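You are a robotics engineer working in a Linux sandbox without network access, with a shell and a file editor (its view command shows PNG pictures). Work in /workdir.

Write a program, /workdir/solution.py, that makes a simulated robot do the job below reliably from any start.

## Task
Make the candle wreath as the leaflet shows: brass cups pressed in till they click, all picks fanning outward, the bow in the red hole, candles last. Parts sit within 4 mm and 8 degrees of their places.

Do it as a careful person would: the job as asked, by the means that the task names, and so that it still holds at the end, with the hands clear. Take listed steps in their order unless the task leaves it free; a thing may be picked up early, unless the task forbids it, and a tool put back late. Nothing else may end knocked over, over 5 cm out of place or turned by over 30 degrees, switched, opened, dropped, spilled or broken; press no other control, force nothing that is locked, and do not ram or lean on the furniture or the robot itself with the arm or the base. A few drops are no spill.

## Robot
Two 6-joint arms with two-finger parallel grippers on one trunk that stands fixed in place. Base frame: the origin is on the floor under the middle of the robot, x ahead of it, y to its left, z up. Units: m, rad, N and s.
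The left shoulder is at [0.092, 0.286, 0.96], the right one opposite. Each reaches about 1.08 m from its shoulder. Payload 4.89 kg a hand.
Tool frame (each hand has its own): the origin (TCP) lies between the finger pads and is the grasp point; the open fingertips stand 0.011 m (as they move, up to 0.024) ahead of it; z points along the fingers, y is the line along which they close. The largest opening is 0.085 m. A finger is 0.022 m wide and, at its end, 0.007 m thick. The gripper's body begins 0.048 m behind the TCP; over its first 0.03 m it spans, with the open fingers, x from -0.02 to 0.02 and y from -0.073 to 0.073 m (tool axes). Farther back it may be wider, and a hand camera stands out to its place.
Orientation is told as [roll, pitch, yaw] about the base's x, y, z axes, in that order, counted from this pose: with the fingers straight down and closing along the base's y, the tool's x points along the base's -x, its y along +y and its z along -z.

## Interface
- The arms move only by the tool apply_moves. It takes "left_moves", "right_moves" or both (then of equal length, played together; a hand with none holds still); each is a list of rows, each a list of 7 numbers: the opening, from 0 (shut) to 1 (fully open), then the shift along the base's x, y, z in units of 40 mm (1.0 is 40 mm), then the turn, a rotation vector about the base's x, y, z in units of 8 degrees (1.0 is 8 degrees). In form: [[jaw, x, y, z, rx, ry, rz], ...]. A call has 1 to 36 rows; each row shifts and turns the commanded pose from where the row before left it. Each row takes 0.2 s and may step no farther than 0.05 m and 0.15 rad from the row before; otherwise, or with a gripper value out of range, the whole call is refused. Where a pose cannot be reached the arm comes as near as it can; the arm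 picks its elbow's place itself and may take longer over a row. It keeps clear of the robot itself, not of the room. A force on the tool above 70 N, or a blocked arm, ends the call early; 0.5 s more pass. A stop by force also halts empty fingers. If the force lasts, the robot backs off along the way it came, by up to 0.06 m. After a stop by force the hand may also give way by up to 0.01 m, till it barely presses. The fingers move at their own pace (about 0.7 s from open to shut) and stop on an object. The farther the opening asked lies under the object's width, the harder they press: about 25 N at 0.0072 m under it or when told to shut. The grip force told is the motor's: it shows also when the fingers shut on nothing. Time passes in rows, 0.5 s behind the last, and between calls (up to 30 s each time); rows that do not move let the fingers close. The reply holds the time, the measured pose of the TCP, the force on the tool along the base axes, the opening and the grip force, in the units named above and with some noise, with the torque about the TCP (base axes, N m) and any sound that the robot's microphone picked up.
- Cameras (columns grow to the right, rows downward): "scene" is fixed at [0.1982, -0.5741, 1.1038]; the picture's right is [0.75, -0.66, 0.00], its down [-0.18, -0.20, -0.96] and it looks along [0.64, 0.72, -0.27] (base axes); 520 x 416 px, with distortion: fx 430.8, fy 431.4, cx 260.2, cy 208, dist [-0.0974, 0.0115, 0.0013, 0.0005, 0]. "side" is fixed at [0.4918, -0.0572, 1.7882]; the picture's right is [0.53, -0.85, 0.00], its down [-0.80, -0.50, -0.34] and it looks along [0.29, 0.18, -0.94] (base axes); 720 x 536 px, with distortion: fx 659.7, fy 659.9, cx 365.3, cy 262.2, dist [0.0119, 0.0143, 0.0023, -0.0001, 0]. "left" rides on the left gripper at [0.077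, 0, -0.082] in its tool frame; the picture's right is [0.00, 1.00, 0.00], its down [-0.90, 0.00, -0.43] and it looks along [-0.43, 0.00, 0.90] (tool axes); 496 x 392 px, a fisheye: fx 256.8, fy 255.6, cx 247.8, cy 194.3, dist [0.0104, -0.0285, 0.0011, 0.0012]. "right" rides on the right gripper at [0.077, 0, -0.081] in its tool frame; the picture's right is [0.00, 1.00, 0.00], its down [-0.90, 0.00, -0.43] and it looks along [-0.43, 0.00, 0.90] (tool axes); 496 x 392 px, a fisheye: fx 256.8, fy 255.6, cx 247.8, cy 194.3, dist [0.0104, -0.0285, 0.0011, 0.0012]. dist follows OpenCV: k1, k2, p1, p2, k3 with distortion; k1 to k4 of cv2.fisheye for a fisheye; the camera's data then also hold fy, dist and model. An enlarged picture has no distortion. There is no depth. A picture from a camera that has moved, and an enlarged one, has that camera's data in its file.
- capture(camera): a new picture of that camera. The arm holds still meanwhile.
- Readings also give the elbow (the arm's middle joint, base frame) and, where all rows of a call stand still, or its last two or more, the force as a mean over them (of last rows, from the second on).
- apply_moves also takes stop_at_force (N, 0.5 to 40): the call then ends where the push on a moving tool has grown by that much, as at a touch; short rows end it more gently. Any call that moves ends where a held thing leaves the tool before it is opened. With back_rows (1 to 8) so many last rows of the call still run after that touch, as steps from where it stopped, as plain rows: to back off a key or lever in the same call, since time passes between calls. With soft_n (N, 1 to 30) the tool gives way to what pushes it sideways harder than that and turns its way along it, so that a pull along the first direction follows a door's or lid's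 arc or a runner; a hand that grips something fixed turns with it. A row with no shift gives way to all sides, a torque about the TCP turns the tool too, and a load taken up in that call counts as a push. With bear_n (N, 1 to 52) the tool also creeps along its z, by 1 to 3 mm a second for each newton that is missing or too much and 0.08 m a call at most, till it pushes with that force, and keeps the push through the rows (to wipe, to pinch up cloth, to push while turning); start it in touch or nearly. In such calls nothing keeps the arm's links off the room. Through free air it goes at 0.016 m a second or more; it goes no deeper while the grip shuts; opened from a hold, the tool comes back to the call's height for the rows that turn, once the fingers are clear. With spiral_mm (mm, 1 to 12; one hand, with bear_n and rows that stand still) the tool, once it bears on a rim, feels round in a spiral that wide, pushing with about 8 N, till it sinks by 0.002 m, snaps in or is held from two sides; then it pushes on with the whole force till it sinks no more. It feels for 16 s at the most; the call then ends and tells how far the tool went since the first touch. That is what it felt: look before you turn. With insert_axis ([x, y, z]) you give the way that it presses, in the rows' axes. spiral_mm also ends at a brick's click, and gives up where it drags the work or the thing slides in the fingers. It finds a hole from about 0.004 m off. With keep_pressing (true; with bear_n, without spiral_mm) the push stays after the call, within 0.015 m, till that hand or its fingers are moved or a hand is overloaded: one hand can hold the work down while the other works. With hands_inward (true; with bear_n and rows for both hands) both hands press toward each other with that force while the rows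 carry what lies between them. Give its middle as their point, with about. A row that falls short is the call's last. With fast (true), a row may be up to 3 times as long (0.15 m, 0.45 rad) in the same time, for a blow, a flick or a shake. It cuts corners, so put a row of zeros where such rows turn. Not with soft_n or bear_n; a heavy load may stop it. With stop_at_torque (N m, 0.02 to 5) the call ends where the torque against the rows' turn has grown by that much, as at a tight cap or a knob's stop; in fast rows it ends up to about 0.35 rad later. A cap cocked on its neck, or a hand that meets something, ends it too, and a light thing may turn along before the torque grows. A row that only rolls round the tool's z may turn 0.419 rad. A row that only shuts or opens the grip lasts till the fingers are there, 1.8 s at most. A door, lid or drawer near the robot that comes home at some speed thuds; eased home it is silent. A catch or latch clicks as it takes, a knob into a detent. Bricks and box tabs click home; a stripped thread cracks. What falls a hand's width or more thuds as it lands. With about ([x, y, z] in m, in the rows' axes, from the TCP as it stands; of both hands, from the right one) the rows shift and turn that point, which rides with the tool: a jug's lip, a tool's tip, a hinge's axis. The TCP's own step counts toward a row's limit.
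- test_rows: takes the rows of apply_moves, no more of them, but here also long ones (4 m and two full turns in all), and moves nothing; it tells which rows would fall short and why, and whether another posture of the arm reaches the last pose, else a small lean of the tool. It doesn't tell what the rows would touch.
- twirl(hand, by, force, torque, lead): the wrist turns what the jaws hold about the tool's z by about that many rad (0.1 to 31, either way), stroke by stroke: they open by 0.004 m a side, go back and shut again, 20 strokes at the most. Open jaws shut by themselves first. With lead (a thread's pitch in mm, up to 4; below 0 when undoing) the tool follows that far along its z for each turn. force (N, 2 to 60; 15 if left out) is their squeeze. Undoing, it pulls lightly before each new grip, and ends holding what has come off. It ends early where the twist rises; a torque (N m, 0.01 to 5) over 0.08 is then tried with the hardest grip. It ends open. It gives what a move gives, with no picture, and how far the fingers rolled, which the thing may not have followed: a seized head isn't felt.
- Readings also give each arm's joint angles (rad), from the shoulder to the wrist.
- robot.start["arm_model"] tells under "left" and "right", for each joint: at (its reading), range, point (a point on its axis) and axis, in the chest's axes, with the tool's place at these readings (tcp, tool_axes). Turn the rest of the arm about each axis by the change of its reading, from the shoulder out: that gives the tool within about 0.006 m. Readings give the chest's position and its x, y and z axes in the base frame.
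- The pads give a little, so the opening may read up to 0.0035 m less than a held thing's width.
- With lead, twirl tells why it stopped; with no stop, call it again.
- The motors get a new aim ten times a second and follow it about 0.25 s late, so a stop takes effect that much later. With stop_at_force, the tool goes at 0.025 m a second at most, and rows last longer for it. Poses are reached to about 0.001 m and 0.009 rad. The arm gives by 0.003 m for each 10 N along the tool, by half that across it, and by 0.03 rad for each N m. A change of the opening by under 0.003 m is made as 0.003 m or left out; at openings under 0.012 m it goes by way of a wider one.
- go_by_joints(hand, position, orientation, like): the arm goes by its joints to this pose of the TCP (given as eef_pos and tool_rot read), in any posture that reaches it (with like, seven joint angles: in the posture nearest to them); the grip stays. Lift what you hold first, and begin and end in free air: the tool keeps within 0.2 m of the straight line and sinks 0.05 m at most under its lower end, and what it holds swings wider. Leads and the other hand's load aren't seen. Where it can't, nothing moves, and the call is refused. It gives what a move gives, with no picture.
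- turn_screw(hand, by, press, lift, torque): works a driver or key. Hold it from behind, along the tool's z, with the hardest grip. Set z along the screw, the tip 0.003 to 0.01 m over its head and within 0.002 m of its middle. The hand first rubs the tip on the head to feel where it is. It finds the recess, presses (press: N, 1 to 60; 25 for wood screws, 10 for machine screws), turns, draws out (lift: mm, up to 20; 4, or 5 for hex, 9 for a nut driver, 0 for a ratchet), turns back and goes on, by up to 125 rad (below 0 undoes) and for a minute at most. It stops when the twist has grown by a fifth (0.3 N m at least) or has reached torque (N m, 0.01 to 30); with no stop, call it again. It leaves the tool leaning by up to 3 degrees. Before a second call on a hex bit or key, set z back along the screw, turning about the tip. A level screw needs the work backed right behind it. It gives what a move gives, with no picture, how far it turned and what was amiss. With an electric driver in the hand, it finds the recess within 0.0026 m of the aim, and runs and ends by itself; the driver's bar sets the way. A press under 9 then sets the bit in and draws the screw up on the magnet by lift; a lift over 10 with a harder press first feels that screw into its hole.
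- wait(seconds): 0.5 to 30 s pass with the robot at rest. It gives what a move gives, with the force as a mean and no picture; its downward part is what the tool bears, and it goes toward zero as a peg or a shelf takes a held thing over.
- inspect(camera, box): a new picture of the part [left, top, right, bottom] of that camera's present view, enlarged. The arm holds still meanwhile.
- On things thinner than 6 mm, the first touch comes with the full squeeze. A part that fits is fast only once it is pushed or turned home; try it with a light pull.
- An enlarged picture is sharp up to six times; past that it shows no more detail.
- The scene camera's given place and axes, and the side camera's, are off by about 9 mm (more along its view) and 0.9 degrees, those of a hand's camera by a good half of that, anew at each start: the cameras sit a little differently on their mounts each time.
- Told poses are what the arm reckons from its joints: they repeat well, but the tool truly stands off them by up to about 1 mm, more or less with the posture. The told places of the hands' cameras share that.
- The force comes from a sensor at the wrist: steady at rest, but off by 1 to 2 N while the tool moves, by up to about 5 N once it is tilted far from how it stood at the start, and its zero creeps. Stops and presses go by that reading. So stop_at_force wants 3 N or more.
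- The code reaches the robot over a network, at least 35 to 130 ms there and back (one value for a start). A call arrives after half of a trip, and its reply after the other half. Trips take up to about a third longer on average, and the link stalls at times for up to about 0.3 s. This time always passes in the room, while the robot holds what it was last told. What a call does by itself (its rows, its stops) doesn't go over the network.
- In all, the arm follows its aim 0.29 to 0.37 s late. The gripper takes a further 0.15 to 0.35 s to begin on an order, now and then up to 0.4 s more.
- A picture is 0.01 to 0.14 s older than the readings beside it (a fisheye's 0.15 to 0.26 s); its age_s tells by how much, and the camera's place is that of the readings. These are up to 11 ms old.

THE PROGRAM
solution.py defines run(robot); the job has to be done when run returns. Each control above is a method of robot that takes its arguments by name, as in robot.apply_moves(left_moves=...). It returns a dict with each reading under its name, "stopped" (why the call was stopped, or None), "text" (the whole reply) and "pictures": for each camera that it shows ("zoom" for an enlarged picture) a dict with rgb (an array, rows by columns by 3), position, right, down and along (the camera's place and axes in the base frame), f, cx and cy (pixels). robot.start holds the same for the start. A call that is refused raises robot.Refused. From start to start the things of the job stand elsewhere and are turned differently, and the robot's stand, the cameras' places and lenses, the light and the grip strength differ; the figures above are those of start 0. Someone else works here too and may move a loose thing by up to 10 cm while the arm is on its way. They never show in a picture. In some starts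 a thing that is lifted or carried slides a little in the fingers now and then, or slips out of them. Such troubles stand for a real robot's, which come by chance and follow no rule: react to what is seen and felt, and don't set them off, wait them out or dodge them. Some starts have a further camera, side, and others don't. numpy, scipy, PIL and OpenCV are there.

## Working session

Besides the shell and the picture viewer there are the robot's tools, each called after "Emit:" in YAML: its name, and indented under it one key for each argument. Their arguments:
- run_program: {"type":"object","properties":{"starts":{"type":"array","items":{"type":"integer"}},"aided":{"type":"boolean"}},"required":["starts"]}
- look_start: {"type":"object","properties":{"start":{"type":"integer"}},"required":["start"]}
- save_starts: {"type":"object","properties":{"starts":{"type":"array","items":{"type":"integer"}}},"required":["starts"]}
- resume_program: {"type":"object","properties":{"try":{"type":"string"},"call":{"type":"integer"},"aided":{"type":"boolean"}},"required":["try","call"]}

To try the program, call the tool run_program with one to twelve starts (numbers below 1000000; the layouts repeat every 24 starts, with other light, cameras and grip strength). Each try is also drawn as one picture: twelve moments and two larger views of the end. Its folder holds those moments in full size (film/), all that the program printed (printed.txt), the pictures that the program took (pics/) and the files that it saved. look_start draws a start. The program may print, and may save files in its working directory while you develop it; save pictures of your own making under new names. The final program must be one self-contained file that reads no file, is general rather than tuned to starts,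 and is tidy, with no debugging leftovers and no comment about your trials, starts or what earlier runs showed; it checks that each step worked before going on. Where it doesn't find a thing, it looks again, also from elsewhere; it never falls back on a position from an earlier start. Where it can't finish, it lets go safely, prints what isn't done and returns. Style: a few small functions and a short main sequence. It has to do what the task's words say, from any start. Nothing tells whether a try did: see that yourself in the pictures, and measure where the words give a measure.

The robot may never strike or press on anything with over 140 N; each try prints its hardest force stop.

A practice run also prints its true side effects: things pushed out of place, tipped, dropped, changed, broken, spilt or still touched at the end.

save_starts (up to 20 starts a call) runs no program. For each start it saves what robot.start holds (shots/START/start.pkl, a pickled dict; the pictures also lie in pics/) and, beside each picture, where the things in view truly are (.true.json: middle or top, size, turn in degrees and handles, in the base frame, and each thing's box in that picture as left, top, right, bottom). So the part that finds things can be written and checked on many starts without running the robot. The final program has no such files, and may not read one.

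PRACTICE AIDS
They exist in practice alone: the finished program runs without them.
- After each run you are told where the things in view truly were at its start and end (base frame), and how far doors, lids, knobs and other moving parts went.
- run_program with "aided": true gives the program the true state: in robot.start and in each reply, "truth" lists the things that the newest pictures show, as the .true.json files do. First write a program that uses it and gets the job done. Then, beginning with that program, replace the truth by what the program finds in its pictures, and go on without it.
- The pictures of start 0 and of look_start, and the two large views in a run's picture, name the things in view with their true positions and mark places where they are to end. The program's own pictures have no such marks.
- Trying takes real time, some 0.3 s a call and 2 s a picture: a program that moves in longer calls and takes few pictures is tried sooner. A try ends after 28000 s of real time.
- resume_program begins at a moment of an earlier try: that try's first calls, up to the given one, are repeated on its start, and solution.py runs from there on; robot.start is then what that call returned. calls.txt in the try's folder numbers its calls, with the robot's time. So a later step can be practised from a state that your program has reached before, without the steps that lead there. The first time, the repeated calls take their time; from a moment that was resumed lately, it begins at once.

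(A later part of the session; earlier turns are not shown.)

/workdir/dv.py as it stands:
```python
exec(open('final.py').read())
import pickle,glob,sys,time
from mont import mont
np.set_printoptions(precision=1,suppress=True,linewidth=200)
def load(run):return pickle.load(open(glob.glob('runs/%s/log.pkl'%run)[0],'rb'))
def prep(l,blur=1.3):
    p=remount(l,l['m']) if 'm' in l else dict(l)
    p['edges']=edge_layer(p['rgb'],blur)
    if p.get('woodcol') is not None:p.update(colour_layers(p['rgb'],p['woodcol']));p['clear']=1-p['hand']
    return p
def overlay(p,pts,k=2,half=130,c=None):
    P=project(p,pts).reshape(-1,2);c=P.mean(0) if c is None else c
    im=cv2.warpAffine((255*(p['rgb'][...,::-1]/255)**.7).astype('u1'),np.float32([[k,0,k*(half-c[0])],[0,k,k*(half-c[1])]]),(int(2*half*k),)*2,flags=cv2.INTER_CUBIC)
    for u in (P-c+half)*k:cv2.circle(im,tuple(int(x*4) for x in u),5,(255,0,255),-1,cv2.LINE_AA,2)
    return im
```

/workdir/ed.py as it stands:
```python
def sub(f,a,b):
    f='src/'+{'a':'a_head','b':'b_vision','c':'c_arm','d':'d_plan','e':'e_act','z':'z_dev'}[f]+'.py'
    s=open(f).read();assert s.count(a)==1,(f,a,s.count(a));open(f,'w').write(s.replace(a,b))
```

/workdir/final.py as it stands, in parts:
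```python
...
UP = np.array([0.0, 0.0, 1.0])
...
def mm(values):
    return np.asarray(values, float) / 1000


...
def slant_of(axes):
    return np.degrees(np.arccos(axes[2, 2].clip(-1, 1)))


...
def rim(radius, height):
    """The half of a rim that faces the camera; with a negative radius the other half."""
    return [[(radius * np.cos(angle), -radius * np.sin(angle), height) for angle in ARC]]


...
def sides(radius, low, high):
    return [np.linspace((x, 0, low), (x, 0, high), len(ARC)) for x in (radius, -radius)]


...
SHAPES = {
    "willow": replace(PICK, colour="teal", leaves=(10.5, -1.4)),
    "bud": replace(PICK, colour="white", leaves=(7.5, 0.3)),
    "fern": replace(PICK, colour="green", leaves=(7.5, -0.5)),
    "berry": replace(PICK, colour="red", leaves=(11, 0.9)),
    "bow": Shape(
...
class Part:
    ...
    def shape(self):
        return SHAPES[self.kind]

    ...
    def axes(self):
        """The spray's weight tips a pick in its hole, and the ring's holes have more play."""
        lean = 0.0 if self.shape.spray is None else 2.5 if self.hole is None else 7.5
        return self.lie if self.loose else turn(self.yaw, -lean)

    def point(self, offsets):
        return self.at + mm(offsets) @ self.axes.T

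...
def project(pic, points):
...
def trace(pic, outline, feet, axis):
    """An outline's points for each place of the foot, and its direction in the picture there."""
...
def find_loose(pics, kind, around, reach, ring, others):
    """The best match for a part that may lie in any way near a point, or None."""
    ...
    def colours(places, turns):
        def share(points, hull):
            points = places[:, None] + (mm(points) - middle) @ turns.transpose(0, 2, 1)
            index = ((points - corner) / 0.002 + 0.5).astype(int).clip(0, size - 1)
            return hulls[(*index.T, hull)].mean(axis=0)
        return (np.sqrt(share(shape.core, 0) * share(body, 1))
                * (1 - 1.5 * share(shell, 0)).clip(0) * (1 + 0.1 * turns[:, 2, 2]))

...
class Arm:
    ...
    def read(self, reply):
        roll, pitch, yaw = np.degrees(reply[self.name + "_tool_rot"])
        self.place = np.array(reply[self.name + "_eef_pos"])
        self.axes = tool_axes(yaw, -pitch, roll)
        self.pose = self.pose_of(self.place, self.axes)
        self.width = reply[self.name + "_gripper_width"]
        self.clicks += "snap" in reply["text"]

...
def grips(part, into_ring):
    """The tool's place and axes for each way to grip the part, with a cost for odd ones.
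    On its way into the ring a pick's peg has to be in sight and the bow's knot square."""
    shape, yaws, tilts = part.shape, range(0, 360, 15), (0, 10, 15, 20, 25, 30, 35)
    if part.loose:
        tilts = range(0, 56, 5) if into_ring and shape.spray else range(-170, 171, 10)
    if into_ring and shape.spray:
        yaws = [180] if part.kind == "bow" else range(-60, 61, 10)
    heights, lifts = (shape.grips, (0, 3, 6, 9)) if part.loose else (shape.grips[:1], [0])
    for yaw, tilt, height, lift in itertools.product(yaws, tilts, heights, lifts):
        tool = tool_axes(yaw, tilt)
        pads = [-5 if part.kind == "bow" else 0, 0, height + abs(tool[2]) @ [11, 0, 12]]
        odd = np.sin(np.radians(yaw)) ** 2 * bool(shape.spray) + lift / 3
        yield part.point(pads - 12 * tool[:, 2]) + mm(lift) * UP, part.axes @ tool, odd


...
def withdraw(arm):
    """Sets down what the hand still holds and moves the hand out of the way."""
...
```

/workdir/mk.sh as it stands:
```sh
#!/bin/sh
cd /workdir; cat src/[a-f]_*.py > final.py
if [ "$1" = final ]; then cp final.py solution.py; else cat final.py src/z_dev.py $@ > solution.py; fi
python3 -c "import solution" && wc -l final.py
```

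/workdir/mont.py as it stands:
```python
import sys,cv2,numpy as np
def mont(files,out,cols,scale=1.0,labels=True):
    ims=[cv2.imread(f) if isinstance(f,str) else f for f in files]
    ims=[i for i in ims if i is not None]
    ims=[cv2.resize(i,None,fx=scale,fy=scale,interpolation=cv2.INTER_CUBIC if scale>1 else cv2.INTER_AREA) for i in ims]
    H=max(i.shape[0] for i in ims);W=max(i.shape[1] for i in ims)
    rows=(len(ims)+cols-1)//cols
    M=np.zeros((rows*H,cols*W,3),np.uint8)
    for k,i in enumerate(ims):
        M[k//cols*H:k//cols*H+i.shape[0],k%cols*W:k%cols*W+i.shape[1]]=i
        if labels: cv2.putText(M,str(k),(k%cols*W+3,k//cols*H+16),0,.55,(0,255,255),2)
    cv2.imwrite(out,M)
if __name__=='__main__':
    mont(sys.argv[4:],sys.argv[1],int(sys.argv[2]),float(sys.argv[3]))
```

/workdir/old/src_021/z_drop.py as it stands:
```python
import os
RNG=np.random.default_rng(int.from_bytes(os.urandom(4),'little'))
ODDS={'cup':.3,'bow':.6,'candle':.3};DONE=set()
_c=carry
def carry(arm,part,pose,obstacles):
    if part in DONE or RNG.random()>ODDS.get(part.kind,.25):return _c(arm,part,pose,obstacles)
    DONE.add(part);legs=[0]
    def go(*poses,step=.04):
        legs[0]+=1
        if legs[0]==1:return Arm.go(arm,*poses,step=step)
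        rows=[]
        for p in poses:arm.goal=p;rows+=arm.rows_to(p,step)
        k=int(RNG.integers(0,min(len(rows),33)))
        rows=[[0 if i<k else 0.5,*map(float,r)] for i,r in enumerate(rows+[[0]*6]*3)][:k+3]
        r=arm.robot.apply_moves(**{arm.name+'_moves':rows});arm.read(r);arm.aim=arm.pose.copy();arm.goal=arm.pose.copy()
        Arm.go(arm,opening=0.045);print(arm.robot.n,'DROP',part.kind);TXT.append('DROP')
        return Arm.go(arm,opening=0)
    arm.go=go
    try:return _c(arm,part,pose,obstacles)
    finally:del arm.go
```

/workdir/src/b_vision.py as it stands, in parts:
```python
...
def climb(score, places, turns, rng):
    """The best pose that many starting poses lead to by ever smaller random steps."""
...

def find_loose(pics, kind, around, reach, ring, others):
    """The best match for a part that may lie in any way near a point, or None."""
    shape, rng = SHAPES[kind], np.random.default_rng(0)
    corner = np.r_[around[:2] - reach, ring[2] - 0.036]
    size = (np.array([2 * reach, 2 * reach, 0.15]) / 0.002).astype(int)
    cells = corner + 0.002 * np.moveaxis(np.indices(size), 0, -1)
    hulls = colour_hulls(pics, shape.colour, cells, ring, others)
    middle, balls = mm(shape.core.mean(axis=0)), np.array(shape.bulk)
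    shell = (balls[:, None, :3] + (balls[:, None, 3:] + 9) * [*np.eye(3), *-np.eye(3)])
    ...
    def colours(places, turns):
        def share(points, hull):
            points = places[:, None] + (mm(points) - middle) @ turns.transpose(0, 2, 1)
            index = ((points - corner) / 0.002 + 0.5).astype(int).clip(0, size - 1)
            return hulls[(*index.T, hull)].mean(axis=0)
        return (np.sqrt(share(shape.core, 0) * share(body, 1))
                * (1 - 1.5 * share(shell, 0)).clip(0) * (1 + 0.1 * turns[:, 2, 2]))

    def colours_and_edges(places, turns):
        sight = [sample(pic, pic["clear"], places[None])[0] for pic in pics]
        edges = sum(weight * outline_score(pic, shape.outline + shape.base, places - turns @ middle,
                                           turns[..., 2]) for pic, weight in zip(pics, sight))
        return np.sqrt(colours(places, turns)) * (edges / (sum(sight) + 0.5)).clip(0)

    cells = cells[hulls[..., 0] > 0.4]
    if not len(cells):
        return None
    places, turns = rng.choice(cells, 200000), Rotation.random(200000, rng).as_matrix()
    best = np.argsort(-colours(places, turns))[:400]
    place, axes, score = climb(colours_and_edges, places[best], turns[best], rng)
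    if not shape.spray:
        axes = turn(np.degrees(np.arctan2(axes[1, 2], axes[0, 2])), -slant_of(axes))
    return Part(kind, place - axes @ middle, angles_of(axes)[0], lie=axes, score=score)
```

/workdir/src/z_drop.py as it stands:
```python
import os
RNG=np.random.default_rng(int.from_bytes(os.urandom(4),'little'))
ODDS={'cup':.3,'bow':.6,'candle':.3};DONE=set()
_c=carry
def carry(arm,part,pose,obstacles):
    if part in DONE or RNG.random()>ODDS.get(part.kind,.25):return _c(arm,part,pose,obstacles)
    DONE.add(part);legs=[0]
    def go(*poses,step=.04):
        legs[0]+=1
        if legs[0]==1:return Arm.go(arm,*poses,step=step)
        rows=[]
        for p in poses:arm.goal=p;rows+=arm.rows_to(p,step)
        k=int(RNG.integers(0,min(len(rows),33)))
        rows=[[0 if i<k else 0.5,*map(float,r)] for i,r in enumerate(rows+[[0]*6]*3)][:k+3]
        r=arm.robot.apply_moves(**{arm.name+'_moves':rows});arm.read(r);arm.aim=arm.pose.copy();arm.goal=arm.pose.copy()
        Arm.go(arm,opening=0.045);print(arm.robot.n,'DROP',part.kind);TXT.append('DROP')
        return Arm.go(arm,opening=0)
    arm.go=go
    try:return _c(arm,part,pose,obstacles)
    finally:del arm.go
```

```bash
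cd /workdir && python3 - <<'E'
from ed import sub
sub('d','''    shape, yaws, tilts = part.shape, range(0, 360, 15), (0, 10, 15, 20, 25, 30, 35)
''','''    shape, tilts = part.shape, (0, 10, 15, 20, 25, 30, 35)
    pads_level = round(np.degrees(np.arctan2(part.axes[2, 1], part.axes[2, 0])))
    yaws = range(pads_level, pads_level + 360, 15)
''')
E
./mk.sh; python3 t35.py "[0,2,3,6,8,9,11,16,21,30,32,35,37,38]"
```

```text
1193 final.py
0 cup t42 l c1.7 [-57. -10.  10.] 3 0 [-45.  30.   0.] 1s
2 bud t17 l c1.3 [-15.   4.  -8.] 10 0 [35. 20.  0.] 3s
3 fern t37 l c0.9 [ 36. -10. -15.] 11 0 [54. 25.  0.] 1s
6 bow t88 r c52.6 [-22.   8.  -0.] None 20 [-80. -60.  -0.] 1s
8 candle t78 l c32.9 [-85.  -7. -15.] None 10 [-80.  60.   0.] 1s
9 cup t47 l c11.7 [141.  -6.  11.] 8 0 [15. 40.  0.] 0s
11 willow t93 r c39.3 [-16.  23.  -0.] None 10 [-80. -60.  -0.] 3s
16 bow t23 r c3.4 [93. 28. -1.] 0 0 [-0.  5.  0.] 0s
21 bow t48 r c52.1 [138. -32.  -0.] None 32 [160. -48.  -0.] 4s
30 fern t109 r c43.9 [ 99. -59.  -1.] None 2 [80. 48. -0.] 5s
32 berry t154 l c44.3 [-142.  -36.   16.] None 60 [-80.  60.   0.] 6s
35 bow t149 r c48.7 [ 40. -12.  15.] None 80 [40. 60.  0.] 7s
37 candle t89 r c42.9 [-68. -11.   0.] None 40 [-80. -60.  -0.] 1s
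38 candle t69 r c8.9 [119.  -9.  -0.] 8 0 [80. 60.  0.] 0s
```

```bash
cd /workdir && cat > t49.py <<'E'
import os;os.environ['OMP_NUM_THREADS']=os.environ['OPENBLAS_NUM_THREADS']='1'
from dv import *
from multiprocessing import Pool
S=pickle.load(open('looks.pkl','rb'));cv2.setNumThreads(1)
if len(sys.argv)>2:exec(open(sys.argv[2]).read())
def one(i):
    c=S[i];pics=[prep(l,1.3 if c['close'] else .9) for l in c['pics']];k=c['kind'];t0=time.process_time()
    r=find_loose(pics,k,c['point'],.07 if c['close'] else .16,pics[0]['ringpose'],[Part(**p) for p in c['parts']])
    h='%d%s %s '%(i,'C' if c['close'] else 'w',k[:3]);t=c['truth']
    inside=t and abs(np.array(t['centre'][:2])-c['point'][:2]).max()<(.06 if c['close'] else .14)
    if r is None:return h+'none'+('!' if inside else ''),0
    f,A=r.at,r.axes;cen=f+A@mm({'bow':(30,0,20.5),'candle':(0,0,49),'cup':(0,0,5)}.get(k,(32,0,12.5)));tl=slant_of(A)
    if not t:return h+'%.2f t%.0f'%(r.score,tl),time.process_time()-t0
    e=np.linalg.norm(cen-t['centre'])*1e3;good=e<9 and abs(tl-t['tilt'])<14
    return h+'%.2f'%r.score+('' if good else ' %st%.0f/%d e%.0f'%('BAD ' if inside else 'out ',tl,t['tilt'],e)),time.process_time()-t0
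R=Pool(2).map(one,eval(sys.argv[1]) if len(sys.argv)>1 else range(len(S)),1)
print(' | '.join(r[0] for r in R),'max %.1fs'%max(r[1] for r in R))
E
time python3 t49.py
```

```text
0w ber 0.36 | 1C ber 0.44 | 2w cup 0.47 t40 | 3C cup 0.48 t43 | 4w wil 0.25 | 5C wil 0.36 | 6w bud 0.12 BAD t100/124 e29 | 7w bud 0.21 out t51/124 e277 | 8w bud 0.17 out t71/124 e632 | 9w bud 0.23 | 10C bud 0.34 | 11w bud 0.29 | 12w bud 0.29 | 13w cup 0.32 t39 | 14C cup 0.34 t41 | 15w wil 0.25 | 16C wil 0.26 | 17w wil 0.24 | 18C wil 0.30 | 19w wil 0.30 | 20C wil 0.32 | 21w wil 0.11 BAD t98/152 e26 | 22w wil 0.14 BAD t99/152 e26 | 23w wil 0.18 out t51/152 e3 | 24w wil 0.13 out t69/152 e206 | 25C wil 0.12 BAD t62/152 e30 | 26w wil 0.12 BAD t92/152 e27 | 27w cup 0.36 t5 | 28C cup 0.41 t3 | 29w bud 0.31 | 30C bud 0.33 | 31w bud 0.24 | 32w bud 0.21 | 33w bud 0.11 out t69/93 e481 | 34w bud 0.12 out t46/93 e184 | 35C bud 0.31 | 36w bud 0.24 BAD t18/17 e13 | 37w bud 0.23 BAD t22/17 e14 | 38w bud 0.11 out t46/17 e208 | 39w bud 0.12 out t76/17 e166 | 40C bud 0.28 BAD t17/17 e14 | 41w ber 0.37 | 42C ber 0.39 | 43w bow 0.30 | 44C bow 0.37 | 45w bow 0.35 | 46C bow 0.36 BAD t56/56 e30 | 47w bow 0.34 | 48C bow 0.40 | 49w bow 0.34 | 50C bow 0.38 max 5.8s
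real	2m9.824s
user	3m47.001s
sys	0m24.988s
```

```bash
cd /workdir && cat > t50.py <<'E'
from dv import *
S=pickle.load(open('looks.pkl','rb'));ims=[]
if len(sys.argv)>2:exec(open(sys.argv[2]).read())
for i in eval(sys.argv[1]):
    c=S[i];pics=[prep(l,1.3 if c['close'] else .9) for l in c['pics']];k=c['kind']
    r=find_loose(pics,k,c['point'],.07 if c['close'] else .16,pics[0]['ringpose'],[Part(**p) for p in c['parts']])
    print(i,c['run'],c['n'],c['truth'],r.at.round(3).tolist(),r.score,len(pics))
    for p in (pics*2)[:5]:
        pts=np.vstack([trace(p,r.shape.outline+r.shape.base,r.at[None],r.axes[:,2])[0].reshape(-1,3),r.point(r.shape.spray or [[0,0,0]])])
        ims.append(overlay(p,pts[::2],k=1.1 if c['close'] else 3,half=130 if c['close'] else 48,c=project(p,np.array(c['truth']['centre'])))[:286,:286])
cv2.imwrite('v/a.png',np.vstack([np.hstack(ims[i:i+5]) for i in range(0,len(ims),5)]))
E
python3 t50.py "[25,40,46]"
```

```text
25 020_start3 368 {'name': 'willow pick', 'centre': [0.715, 0.133, 0.754], 'size': [0.08, 0.042, 0.051], 'yaw': -132.0, 'tilt': 152, 'foot_top_z': [0.711, 0.796]} [0.711, 0.112, 0.747] 0.12094820551320626 6
40 020_start4 386 {'name': 'bud pick', 'centre': [0.787, 0.144, 0.757], 'size': [0.08, 0.049, 0.051], 'yaw': 99.0, 'tilt': 17, 'foot_top_z': [0.72, 0.794]} [0.794, 0.112, 0.753] 0.279312545240161 6
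46 020_start4 663 {'name': 'bow pick', 'centre': [0.725, 0.037, 0.786], 'size': [0.078, 0.066, 0.065], 'yaw': -143.0, 'tilt': 56, 'foot_top_z': [0.735, 0.836]} [0.741, 0.069, 0.778] 0.36204640232186314 6
```

View /workdir/v/a.png

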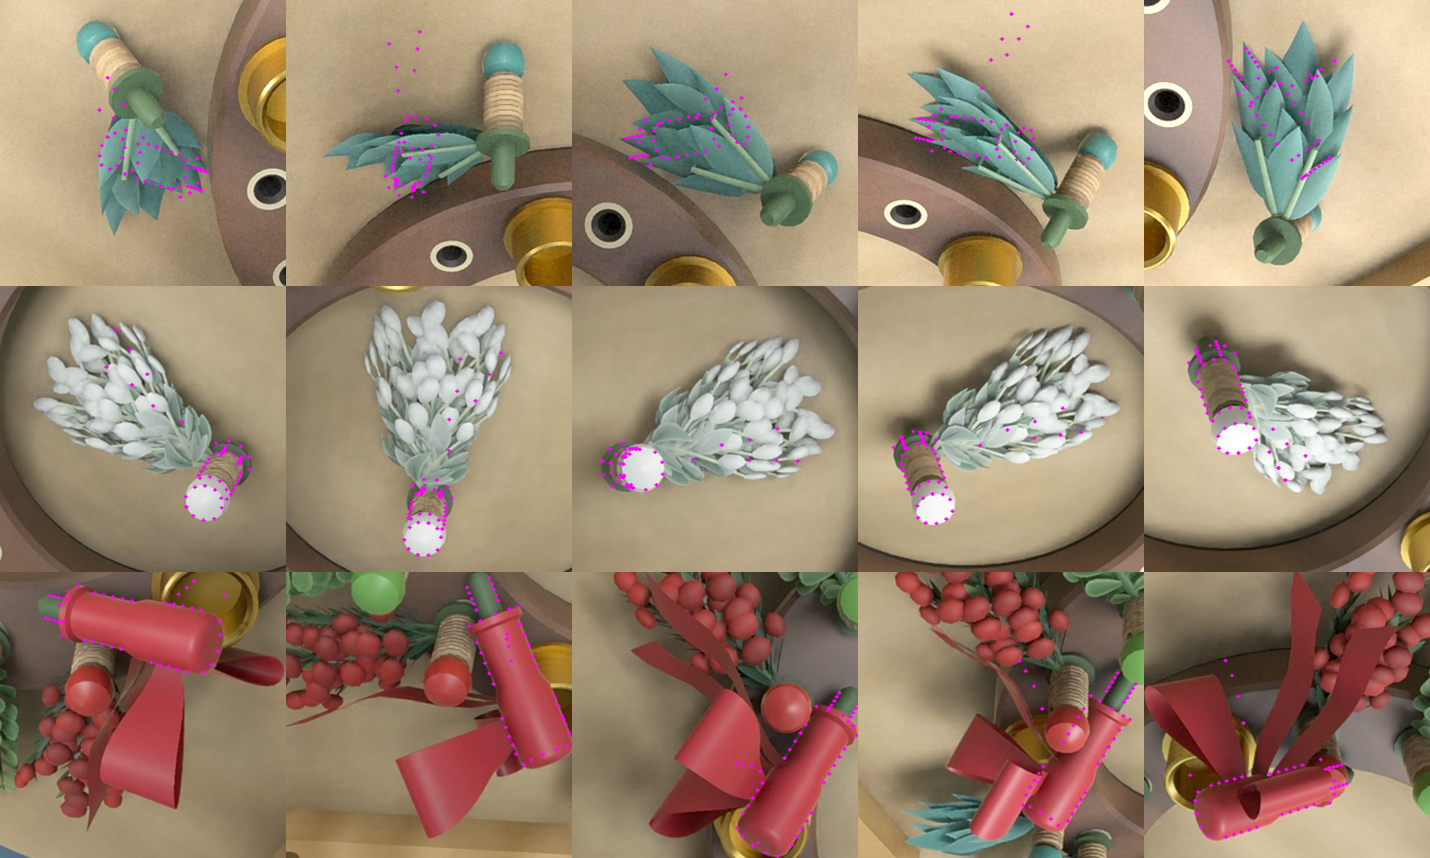

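```bash
cd /workdir && python3 - <<'E'
s=open('src/b_vision.py').read();s=s[s.index('def find_loose'):]
a=s.replace("cells[hulls[..., 0] > 0.4]","cells[hulls[..., 0] > 0.2]").replace("""    best = np.argsort(-colours(places, turns))[:400]
    place, axes, score = climb(colours_and_edges, places[best], turns[best], rng)
""","""    for score, count in ((colours, 6000), (colours_and_edges, 400)):
        best = np.argsort(-score(places, turns))[:count]
        places, turns = places[best], turns[best]
    place, axes, score = climb(colours_and_edges, places, turns, rng)
""")
open('v/fa.py','w').write(a)
b=a.replace("""    cells = cells[hulls[..., 0] > 0.2]""","""    cells = cells[hulls[..., 1] > 0.4]""").replace("""    places, turns = rng.choice(cells, 200000), Rotation.random(200000, rng).as_matrix()
""","""    places, turns = rng.choice(cells, 200000), Rotation.random(200000, rng).as_matrix()
    places[::2] += turns[::2] @ (middle - mm(np.mean(body, axis=0)))
""").replace("hulls[..., 1] > 0.4","hulls[..., 0] > 0.4")
open('v/fb.py','w').write(b)
E
for v in a b; do python3 t49.py "[6,9,10,15,16,17,18,21,22,25,26,31,32,35,36,40,46]" v/f$v.py; done
```

```text
6w bud 0.27 | 9w bud 0.22 | 10C bud 0.34 | 15w wil 0.25 | 16C wil 0.26 | 17w wil 0.24 | 18C wil 0.30 | 21w wil 0.19 | 22w wil 0.14 BAD t100/152 e26 | 25C wil 0.21 | 26w wil 0.12 BAD t94/152 e27 | 31w bud 0.20 BAD t65/93 e2 | 32w bud 0.24 BAD t41/93 e159 | 35C bud 0.31 | 36w bud 0.24 BAD t18/17 e13 | 40C bud 0.28 BAD t17/17 e13 | 46C bow 0.36 BAD t55/56 e17 max 6.5s
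6w bud 0.27 | 9w bud 0.23 | 10C bud 0.34 | 15w wil 0.25 | 16C wil 0.26 | 17w wil 0.24 | 18C wil 0.31 | 21w wil 0.18 | 22w wil 0.14 BAD t99/152 e26 | 25C wil 0.22 | 26w wil 0.18 BAD t153/152 e9 | 31w bud 0.24 | 32w bud 0.21 | 35C bud 0.32 | 36w bud 0.24 BAD t18/17 e13 | 40C bud 0.28 BAD t17/17 e14 | 46C bow 0.36 BAD t56/56 e30 max 6.5s
```

```bash
cd /workdir && cat v/fb.py > v/fc.py && cat >> v/fc.py <<'E'
for k in('willow','bud','fern','berry'):SHAPES[k].base=sides(3.5,-11,-3)+rim(-8.2,0)+rim(-2.6,-12.8)
E
cat v/fb.py > v/fd.py && sed -i 's/np.sqrt(share(shape.core, 0) \* share(body, 1))/np.sqrt((0.1 + 0.9 * share(shape.core, 0)) * share(body, 1))/' v/fd.py
for v in c d; do python3 t49.py "[0,1,4,5,6,7,8,9,10,15,16,17,18,21,22,24,25,26,31,32,33,35,36,38,40]" v/f$v.py; done
```

```text
0w ber 0.29 | 1C ber 0.36 | 4w wil 0.21 | 5C wil 0.31 | 6w bud 0.28 | 7w bud 0.14 out t38/124 e274 | 8w bud 0.17 out t21/124 e679 | 9w bud 0.21 | 10C bud 0.34 | 15w wil 0.19 | 16C wil 0.22 | 17w wil 0.24 | 18C wil 0.30 | 21w wil 0.19 | 22w wil 0.13 BAD t61/152 e25 | 24w wil 0.09 out t101/152 e221 | 25C wil 0.23 | 26w wil 0.18 | 31w bud 0.21 | 32w bud 0.20 BAD t56/93 e107 | 33w bud 0.14 out t28/93 e484 | 35C bud 0.22 | 36w bud 0.20 BAD t17/17 e13 | 38w bud 0.13 out t28/17 e454 | 40C bud 0.24 BAD t17/17 e14 max 7.5s
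0w ber 0.36 | 1C ber 0.45 | 4w wil 0.25 | 5C wil 0.36 | 6w bud 0.26 | 7w bud 0.24 out t55/124 e287 | 8w bud 0.16 out t72/124 e643 | 9w bud 0.20 BAD t60/124 e137 | 10C bud 0.35 | 15w wil 0.25 | 16C wil 0.26 | 17w wil 0.24 | 18C wil 0.31 | 21w wil 0.20 | 22w wil 0.14 BAD t100/152 e26 | 24w wil 0.14 out t69/152 e206 | 25C wil 0.24 | 26w wil 0.19 | 31w bud 0.24 | 32w bud 0.21 | 33w bud 0.16 out t56/93 e225 | 35C bud 0.32 | 36w bud 0.24 BAD t18/17 e13 | 38w bud 0.15 out t102/17 e444 | 40C bud 0.28 BAD t17/17 e14 max 6.6s
```

```bash
cd /workdir && python3 - <<'E'
from ed import sub
sub('b','''    best = np.argsort(-colours(places, turns))[:400]
    place, axes, score = climb(colours_and_edges, places[best], turns[best], rng)
''','''    places[::2] += turns[::2] @ (middle - mm(body).mean(axis=0))
    for score, count in ((colours, 6000), (colours_and_edges, 400)):
        best = np.argsort(-score(places, turns))[:count]
        places, turns = places[best], turns[best]
    place, axes, score = climb(colours_and_edges, places, turns, rng)
''')
sub('e','(0.22 if close else 0.18)','(0.2 if close else 0.12)')
E
cat >> src/z_drop.py <<'E'
_fit=fit
def fit(bench,part,hole):
    try:return _fit(bench,part,hole)
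    except Trouble as t:
        print(bench.arms[0].robot.n,'GAVE UP',hole,t);TXT.append('GAVE UP')
        for a in bench.arms:withdraw(a)
        bench.parts.remove(part);return False
E
./mk.sh src/z_drop.py
```

```text
1196 final.py
```

Emit:
run_program:
  starts: [5,6,7]
  aided: true

```text
start 5: the program ran to its end; ended at 4801 s after 2087 calls; force stops 0; side effects: wreath bow on the floor; picture: runs/023_start5/film.png
truly, at the start (base frame, m): dinner candle middle [0.925, -0.099, 0.79], turned -90.0 degrees; dinner candle middle [0.925, -0.15, 0.79], turned -90.0 degrees; dinner candle middle [0.925, -0.201, 0.79], turned -90.0 degrees; willow pick middle [0.835, 0.426, 0.769], turned 90.0 degrees; willow pick middle [0.833, -0.275, 0.769], turned -90.0 degrees; willow pick middle [0.671, 0.425, 0.769], turned 90.0 degrees; bud pick middle [0.67, -0.276, 0.769], turned -90.0 degrees; bud pick middle [0.67, -0.155, 0.769], turned -90.0 degrees; bud pick middle [0.752, 0.305, 0.769], turned 90.0 degrees; fern pick middle [0.752, -0.156, 0.769], turned -90.0 degrees; fern pick middle [0.752, -0.275, 0.769], turned -90.0 degrees; fern pick middle [0.67, 0.306, 0.769], turned 90.0 degrees; berry pick middle [0.833, -0.156, 0.769], turned -90.0 degrees; berry pick middle [0.753, 0.426, 0.769], turned 90.0 degrees; berry pick middle [0.835, 0.306, 0.769], turned 90.0 degrees; bow pick middle [0.925, -0.286, 0.777], turned -90.0 degrees
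truly, at the end (base frame, m): dinner candle middle [0.763, 0.162, 0.818], turned -90.0 degrees; dinner candle middle [0.894, 0.075, 0.818], turned -110.0 degrees; dinner candle middle [0.758, 0.018, 0.772], turned 36.0 degrees; willow pick middle [0.956, 0.117, 0.748], turned 143.0 degrees; willow pick middle [0.799, -0.054, 0.773], turned -92.0 degrees; willow pick middle [0.708, 0.166, 0.773], turned 135.0 degrees; bud pick middle [0.85, -0.044, 0.773], turned -67.0 degrees; bud pick middle [0.681, 0.126, 0.773], turned 155.0 degrees; bud pick middle [0.891, 0.166, 0.773], turned 45.0 degrees; fern pick middle [0.892, -0.016, 0.773], turned -45.0 degrees; fern pick middle [0.681, 0.026, 0.773], turned -158.0 degrees; fern pick middle [0.85, 0.194, 0.773], turned 65.0 degrees; berry pick middle [0.708, -0.016, 0.773], turned -134.0 degrees; berry pick middle [0.919, 0.025, 0.773], turned -23.0 degrees; berry pick middle [0.8, 0.204, 0.773], turned 89.0 degrees; bow pick middle [0.257, 0.095, 0.032], turned -101.0 degrees
107 DROP willow
717 GAVE UP 9 the willow cannot be fitted
332 SHIFT bud [ 0.  2. -2.] 3
335 SHIFT bud [-1.  2.  1.] 4
  836 l 1837 carry [0.7985, 0.1701, 0.8533] [  0.  -14.5  39.6] F[-1.1, -0.2, 1.4] w0.0424   heard: thud
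837 DROP berry
875 again berry t1 s0.40 c3 -> 12
367 SHIFT berry [-0.  2.  0.] 4
894 again bud t8 s0.74 c2 -> 15
903 again fern t8 s0.85 c1 -> 1
  947 r 2084 carry [0.7051, 0.0758, 0.855] [ -0.5 -14.9   0. ] F[-0.9, -0.9, 1.0] w0.0424   heard: thud, thud
948 DROP bow
1669 GAVE UP 0 the bow cannot be fitted
  1691 r 3856 carry [0.7599, -0.0128, 0.9102] [ -0.1 -10.   14.9] F[-0.4, -1.2, 0.7] w0.0424   heard: thud
1692 DROP candle
1732 again candle t56 s0.33 c113 -> 3
1771 again candle t56 s0.33 c114 -> 3
1810 again candle t53 s0.34 c113 -> 3
1849 again candle t54 s0.32 c112 -> 3
1888 again candle t55 s0.32 c112 -> 3
1927 again candle t56 s0.32 c112 -> 3
1966 again candle t56 s0.33 c113 -> 3
2005 again candle t56 s0.33 c114 -> 3
2044 again candle t57 s0.33 c115 -> 3
2070 GAVE UP 3 the candle cannot be fitted
The wreath is finished.

start 6: the program ran to its end; ended at 2875 s after 1323 calls; force stops 0; side effects: none; picture: runs/023_start6/film.png
truly, at the start (base frame, m): dinner candle middle [0.925, -0.199, 0.79], turned -90.0 degrees; dinner candle middle [0.925, -0.25, 0.79], turned -90.0 degrees; dinner candle middle [0.925, -0.301, 0.79], turned -90.0 degrees; willow pick middle [0.835, 0.326, 0.769], turned 90.0 degrees; willow pick middle [0.833, -0.375, 0.769], turned -90.0 degrees; willow pick middle [0.671, 0.325, 0.769], turned 90.0 degrees; bud pick middle [0.67, -0.376, 0.769], turned -90.0 degrees; bud pick middle [0.67, -0.255, 0.769], turned -90.0 degrees; bud pick middle [0.752, 0.205, 0.769], turned 90.0 degrees; fern pick middle [0.752, -0.256, 0.769], turned -90.0 degrees; fern pick middle [0.752, -0.375, 0.769], turned -90.0 degrees; fern pick middle [0.67, 0.206, 0.769], turned 90.0 degrees; berry pick middle [0.833,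 -0.256, 0.769], turned -90.0 degrees; berry pick middle [0.753, 0.326, 0.769], turned 90.0 degrees; berry pick middle [0.835, 0.206, 0.769], turned 90.0 degrees; bow pick middle [0.925, -0.386, 0.777], turned -90.0 degrees
truly, at the end (base frame, m): dinner candle middle [0.893, -0.025, 0.814], turned -70.0 degrees; dinner candle middle [0.763, -0.112, 0.818], turned -70.0 degrees; dinner candle middle [0.763, 0.064, 0.818], turned -90.0 degrees; willow pick middle [0.919, 0.026, 0.773], turned 23.0 degrees; willow pick middle [0.799, -0.153, 0.773], turned -90.0 degrees; willow pick middle [0.708, 0.068, 0.773], turned 135.0 degrees; bud pick middle [0.891, 0.068, 0.773], turned 45.0 degrees; bud pick middle [0.849, -0.142, 0.773], turned -68.0 degrees; bud pick middle [0.681, 0.027, 0.773], turned 155.0 degrees; fern pick middle [0.891, -0.115, 0.773], turned -45.0 degrees; fern pick middle [0.681, -0.075, 0.773], turned -154.0 degrees; fern pick middle [0.849, 0.095, 0.773], turned 67.0 degrees; berry pick middle [0.708, -0.115, 0.773], turned -135.0 degrees; berry pick middle [0.918, -0.074, 0.773], turned -24.0 degrees; berry pick middle [0.798, 0.105, 0.773], turned 93.0 degrees; bow pick middle [0.862, -0.27, 0.769], turned -139.0 degrees
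49 DROP cup
78 again cup t102 s0.30 c11 -> 8
109 again cup t97 s0.32 c9 -> 8
140 again cup t99 s0.30 c10 -> 8
171 again cup t97 s0.32 c11 -> 8
236 again cup t98 s0.31 c10 -> 8
267 again cup t96 s0.30 c10 -> 8
340 again cup t39 s0.20 c112 -> 8
382 GAVE UP 8 the cup cannot be fitted
392 DROP cup
430 again cup t106 s0.36 c14 -> 3
465 again cup t99 s0.36 c35 -> None
509 again cup t42 s0.48 c2 -> 3
595 DROP bud
635 again bud t38 s0.33 c2 -> 5
648 again bud t8 s0.79 c1 -> 5
741 DROP fern
781 again fern t28 s0.38 c2 -> 1
794 again fern t8 s0.79 c2 -> 1
803 again fern t8 s0.82 c2 -> 1
885 DROP bow
925 again bow t64 s0.38 c36 -> None
966 again bow t63 s0.36 c36 -> None
1007 again bow t65 s0.39 c37 -> None
1048 again bow t91 s0.35 c55 -> None
1089 again bow t92 s0.35 c55 -> None
1130 again bow t91 s0.36 c55 -> None
  1134 r 2456 let_go [0.8704, -0.2387, 0.91] [  0.1  -0.8 -50.6] F[-0.3, -0.1, -0.9] w0.0297   heard: thud
1171 again bow t91 s0.37 c55 -> None
1212 again bow t91 s0.37 c56 -> None
1253 again bow t91 s0.36 c55 -> None
1281 GAVE UP 0 the bow cannot be fitted
The wreath is finished.

start 7: the program ran to its end; ended at 2530 s after 1166 calls; force stops 0; side effects: none; picture: runs/023_start7/film.png
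truly, at the start (base frame, m): dinner candle middle [0.925, -0.149, 0.79], turned -90.0 degrees; dinner candle middle [0.925, -0.2, 0.79], turned -90.0 degrees; dinner candle middle [0.925, -0.251, 0.79], turned -90.0 degrees; willow pick middle [0.835, 0.376, 0.769], turned 90.0 degrees; willow pick middle [0.833, -0.325, 0.769], turned -90.0 degrees; willow pick middle [0.671, 0.375, 0.769], turned 90.0 degrees; bud pick middle [0.67, -0.326, 0.769], turned -90.0 degrees; bud pick middle [0.67, -0.205, 0.769], turned -90.0 degrees; bud pick middle [0.752, 0.255, 0.769], turned 90.0 degrees; fern pick middle [0.752, -0.206, 0.769], turned -90.0 degrees; fern pick middle [0.752, -0.325, 0.769], turned -90.0 degrees; fern pick middle [0.67, 0.256, 0.769], turned 90.0 degrees; berry pick middle [0.833, -0.206, 0.769], turned -90.0 degrees; berry pick middle [0.753, 0.376, 0.769], turned 90.0 degrees; berry pick middle [0.835, 0.256, 0.769], turned 90.0 degrees; bow pick middle [0.925, -0.336, 0.777], turned -90.0 degrees
truly, at the end (base frame, m): dinner candle middle [0.894, 0.025, 0.818], turned -49.0 degrees; dinner candle middle [0.764, -0.062, 0.818], turned -70.0 degrees; dinner candle middle [0.763, 0.112, 0.814], turned -90.0 degrees; willow pick middle [0.919, 0.074, 0.773], turned 22.0 degrees; willow pick middle [0.799, -0.104, 0.773], turned -91.0 degrees; willow pick middle [0.709, 0.116, 0.773], turned 135.0 degrees; bud pick middle [0.849, -0.094, 0.773], turned -67.0 degrees; bud pick middle [0.681, 0.075, 0.773], turned 156.0 degrees; bud pick middle [0.892, 0.116, 0.773], turned 45.0 degrees; fern pick middle [0.892, -0.066, 0.773], turned -45.0 degrees; fern pick middle [0.682, -0.026, 0.773], turned -155.0 degrees; fern pick middle [0.85,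 0.143, 0.774], turned 66.0 degrees; berry pick middle [0.708, -0.066, 0.773], turned -135.0 degrees; berry pick middle [0.918, -0.027, 0.773], turned -27.0 degrees; berry pick middle [0.8, 0.154, 0.773], turned 91.0 degrees; bow pick middle [0.871, -0.252, 0.769], turned -103.0 degrees
77 DROP cup
219 GAVE UP 13 the cup cannot be fitted
270 DROP bud
307 again bud t36 s0.31 c2 -> 5
320 again bud t8 s0.72 c1 -> 5
385 DROP fern
423 again fern t15 s0.36 c1 -> 11
461 DROP fern
501 again fern t21 s0.36 c2 -> 1
514 again fern t7 s0.85 c2 -> 1
539 again fern t8 s0.69 c1 -> 11
558 DROP berry
596 again berry t157 s0.25 c44 -> None
639 again berry t16 s0.43 c2 -> 7
653 again berry t7 s0.85 c2 -> 7
662 again berry t7 s0.85 c2 -> 7
  730 r 1576 carry [0.8761, -0.2301, 0.916] [  0.3 -16.9  68.8] F[-0.8, 0.2, 1.0] w0.0423   heard: thud
731 DROP bow
771 again bow t91 s0.34 c54 -> None
812 again bow t92 s0.33 c55 -> None
853 again bow t91 s0.35 c54 -> None
894 again bow t91 s0.34 c54 -> None
935 again bow t91 s0.34 c55 -> None
976 again bow t90 s0.34 c56 -> None
1017 again bow t91 s0.33 c56 -> None
1058 again bow t90 s0.34 c57 -> None
1097 again bow t91 s0.33 c56 -> None
1123 GAVE UP 0 the bow cannot be fitted
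The wreath is finished.
```

```bash
cd /workdir && cat lg.sh; echo cup6; ./lg.sh 023_start6 76 112 150 | grep -v -e PIC -e 'face' -e park | head -20; echo cup7; ./lg.sh 023_start7 76 150 150 | grep -v -e PIC -e 'face' -e park | head -20;  echo bow7; ./lg.sh 023_start7 769 815 190 | grep -v -e PIC -e 'face' -e park | head -20; echo candle5;  ./lg.sh 023_start5 1730 1775 190 | grep -v -e PIC -e 'face' -e park | head; echo willow5;  ./lg.sh 023_start5 105 220 190 | grep -v -e PIC -e 'face' -e park | head
```

```text
#!/bin/sh
# lg.sh run from to : log lines between two call numbers, without looking-round moves
awk -v a=$2 -v b=$3 '/^  [0-9]+ /{n=$1} n>=a&&n<=b' runs/$1/log.txt | grep -v -e ' face ' -e ' PIC .*look_round' -e 'PIC .*sight_ring' -e ' park ' -e sight_ring | sed -E 's/stopped in row [0-9]+ \([a-z]+ hand\): //; s/the force on the tool changed.*/TOUCH/; s/\{.stop_at_force.: ([0-9]+)\}/<\1N/' | cut -c1-${4:-200}
cup6
find_loose -> cup([0.9113, 0.1675, 0.7586] y68.4 t102 hNone s0.30) (2.5s)
TRANSFER [cup([0.9113, 0.1675, 0.7586] y68.4 t102 hNone s0.30) plan(left c11.3 [0.9, 0.14, 0.768, -111.608, -51.57, -0.0] -> cup([0.8959, -0.0254, 0.7
  79 l 166 take [0.8884, 0.1197, 0.9048] [0.1 5.6 3.8] F[0.1, -0.1, -0.3] w0.0408   left hand out of reach, approached as far as the arm can: row 9 (r
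  80 l 167 take [0.8871, 0.1204, 0.9034] [-0.2  6.   2.5] F[0.7, 0.1, -0.3] w0.0408 <8N  left hand out of reach, approached as far as the arm can: row
  81 l 169 take [0.8871, 0.1205, 0.9033] [-0.2  6.   2.5] F[0.7, 0.1, -0.4] w0.0000   
take -> None (0.0s)
  82 l 170 let_go [0.8871, 0.1205, 0.9033] [-0.2  6.   2.5] F[0.8, -0.1, -0.4] w0.0413   
  83 l 171 let_go [0.8865, 0.1207, 0.9104] [-0.2  5.8  2.5] F[0.6, -0.3, -0.2] w0.0413   left hand out of reach, approached as far as the arm can: row
fit_ring -> [[0.801, -0.025, 0.765, -157.682] [0.001, 0.0, -0.0, -0.0, -0.002, 0.001]] (1.7s)
find_loose -> cup([0.9128, 0.1684, 0.7553] y70.4 t101 hNone s0.31) (3.8s)
find_loose -> cup([0.9121, 0.168, 0.7579] y66.7 t97 hNone s0.32) (2.5s)
TRANSFER [cup([0.9121, 0.168, 0.7579] y66.7 t97 hNone s0.32) plan(left c9.2 [0.9, 0.141, 0.767, -113.267, -46.981, -0.0] -> cup([0.8959, -0.0254, 0.76
  110 l 223 take [0.8868, 0.1259, 0.9054] [-0.1  6.2 -1.6] F[0.4, -0.6, -0.1] w0.0416   left hand out of reach, approached as far as the arm can: row 
  111 l 224 take [0.885, 0.1263, 0.9039] [-0.1  6.4 -3.4] F[-0.1, -0.5, -0.1] w0.0416 <8N  left hand out of reach, approached as far as the arm can: r
  112 l 227 take [0.8851, 0.1265, 0.9035] [-0.1  6.5 -3.3] F[-0.1, -0.4, -0.2] w0.0000   
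take -> None (0.0s)
cup7
  76 l 163 carry [0.7614, 0.1113, 0.8401] [ -0.3 -10.1  30.3] F[0.2, -0.5, -0.2] w0.0428   
  77 l 165 carry [0.7614, 0.1114, 0.8401] [ -0.3 -10.1  30.3] F[-0.1, -0.3, -0.2] w0.0456   
DROP
  78 l 167 carry [0.7614, 0.1114, 0.8401] [ -0.3 -10.1  30.3] F[0.2, -0.5, 0.1] w0.0000   
  79 l 168 let_go [0.7614, 0.1114, 0.8401] [ -0.3 -10.1  30.3] F[0.2, -0.3, 0.2] w0.0403   
  80 l 170 let_go [0.7558, 0.1078, 0.9106] [ -0.3 -10.1  30.3] F[0.0, -0.3, -0.1] w0.0403   
fit_ring -> [[0.8, 0.025, 0.765, 22.364] [0.001, -0.0, 0.0, 0.0, -0.002, 0.001]] (1.6s)
find_loose -> cup([0.7374, 0.1545, 0.7643] y-106.0 t154 hNone s0.30) (5.8s)
find_loose -> cup([0.7379, 0.1553, 0.7608] y-67.0 t177 hNone s0.31) (3.5s)
find_loose -> cup([0.7378, 0.1552, 0.7612] y144.1 t179 hNone s0.31) (3.4s)
find_loose -> cup([0.7382, 0.155, 0.7598] y-171.4 t179 hNone s0.31) (3.5s)
bow7
find_loose -> bow([0.8874, -0.2291, 0.7506] y-102.1 t91 hNone s0.34) (3.9s)
TRANSFER [bow([0.8874, -0.2291, 0.7506] y-102.1 t91 hNone s0.34) plan(right c54.5 [0.858, -0.22, 0.767, -10.839, 1.416, -0.05] -> bow([0.819, 0.0068, 0.7545] y0.0 t30 hNone s0.00))]
  772 r 1666 take [0.8573, -0.2201, 0.9097] [  0.   -1.4 -10.9] F[0.0, 0.2, -0.4] w0.0297   
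  773 r 1671 take [0.8572, -0.2207, 0.7956] [  0.   -1.5 -10.8] F[-0.3, 0.4, -0.3] w0.0297 <8N TOUCH
take -> None (0.0s)
  774 r 1672 let_go [0.8571, -0.2208, 0.7954] [  0.   -1.5 -10.8] F[-0.6, 0.5, -0.5] w0.0297   
  775 r 1674 let_go [0.8558, -0.2205, 0.9096] [  0.   -1.4 -10.8] F[-0.4, 0.5, -0.5] w0.0297   
fit_ring -> None (0.8s)
find_loose -> bow([0.8888, -0.2295, 0.7497] y-103.9 t92 hNone s0.29) (5.7s)
find_loose -> bow([0.889, -0.2296, 0.7507] y-103.3 t92 hNone s0.33) (4.1s)
TRANSFER [bow([0.889, -0.2296, 0.7507] y-103.3 t92 hNone s0.33) plan(right c55.0 [0.885, -0.225, 0.768, -11.489, 1.783, 0.256] -> bow([0.794, 0.0265, 0.7533] y0.0 t42 hNone s0.00))]
  813 r 1757 take [0.8834, -0.2253, 0.9104] [  0.1  -1.8 -11.7] F[-0.7, 0.1, 0.0] w0.0300   
  814 r 1763 take [0.8844, -0.2247, 0.7997] [  0.1  -1.8 -11.7] F[0.2, 1.3, 0.7] w0.0300 <8N TOUCH
take -> None (0.0s)
  815 r 1764 let_go [0.8832, -0.2252, 0.8006] [  0.1  -1.8 -11.7] F[0.6, 1.7, 1.7] w0.0300   
candle5
find_loose -> candle([0.7689, 0.0497, 0.7523] y-117.0 t56 hNone s0.33) (4.3s)
TRANSFER [candle([0.7689, 0.0497, 0.7523] y-117.0 t56 hNone s0.33) plan(left c113.3 [0.743, -0.0, 0.81, -116.955, -5.987, -0.0] -> candle([0.7632, -0.011, 0.7701] y-80 t0 h3 s0.00))]
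  1733 l 3952 take [0.7428, -0.0052, 0.9103] [  -0.2    5.9 -116.9] F[-1.2, -0.3, 0.0] w0.0340   
  1734 l 3956 take [0.7434, -0.0019, 0.8256] [  -0.3    6.  -116.9] F[-1.8, 0.5, 2.6] w0.0340 <8N TOUCH
take -> None (0.0s)
  1735 l 3957 let_go [0.7433, -0.002, 0.8258] [  -0.2    6.  -116.9] F[-1.7, 0.4, 2.1] w0.0340   
  1736 l 3959 let_go [0.7414, -0.0059, 0.9103] [  -0.2    5.9 -116.9] F[-1.1, 0.5, 0.3] w0.0340   
fit_ring -> None (0.7s)
find_loose -> candle([0.7693, 0.0483, 0.7532] y-118.5 t55 hNone s0.34) (6.9s)
find_loose -> candle([0.7702, 0.0491, 0.7522] y-118.0 t56 hNone s0.33) (5.0s)
willow5
  105 l 228 carry [0.8292, 0.3946, 0.8725] [ -2.4 -23.7  30.9] F[-1.6, 0.6, 2.1] w0.0140   
  106 l 232 carry [0.8842, 0.1156, 0.8546] [ -0.1 -25.  -33.6] F[0.6, 0.2, 0.4] w0.0424   
  107 l 233 carry [0.8842, 0.1157, 0.8546] [ -0.1 -25.  -33.6] F[0.6, -0.1, 0.3] w0.0456   
DROP
  108 l 235 carry [0.8842, 0.1157, 0.8547] [ -0.1 -25.  -33.6] F[0.6, 0.1, 0.5] w0.0000   
  109 l 237 let_go [0.8843, 0.1157, 0.8547] [ -0.1 -25.  -33.6] F[0.8, 0.1, 0.5] w0.0268   
  110 l 238 let_go [0.8697, 0.1251, 0.9112] [ -0.1 -25.  -33.6] F[0.6, 0.3, 0.1] w0.0268   
fit_ring -> [[0.8, 0.077, 0.765, -135.221] [0.0, -0.0, -0.0, -0.0, -0.0, -0.0]] (1.7s)
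find_loose -> willow([0.9939, 0.1305, 0.7279] y179.0 t97 hNone s0.15) (4.7s)
find_loose -> willow([0.9649, 0.0861, 0.7465] y135.1 t60 hNone s0.16) (6.4s)
```

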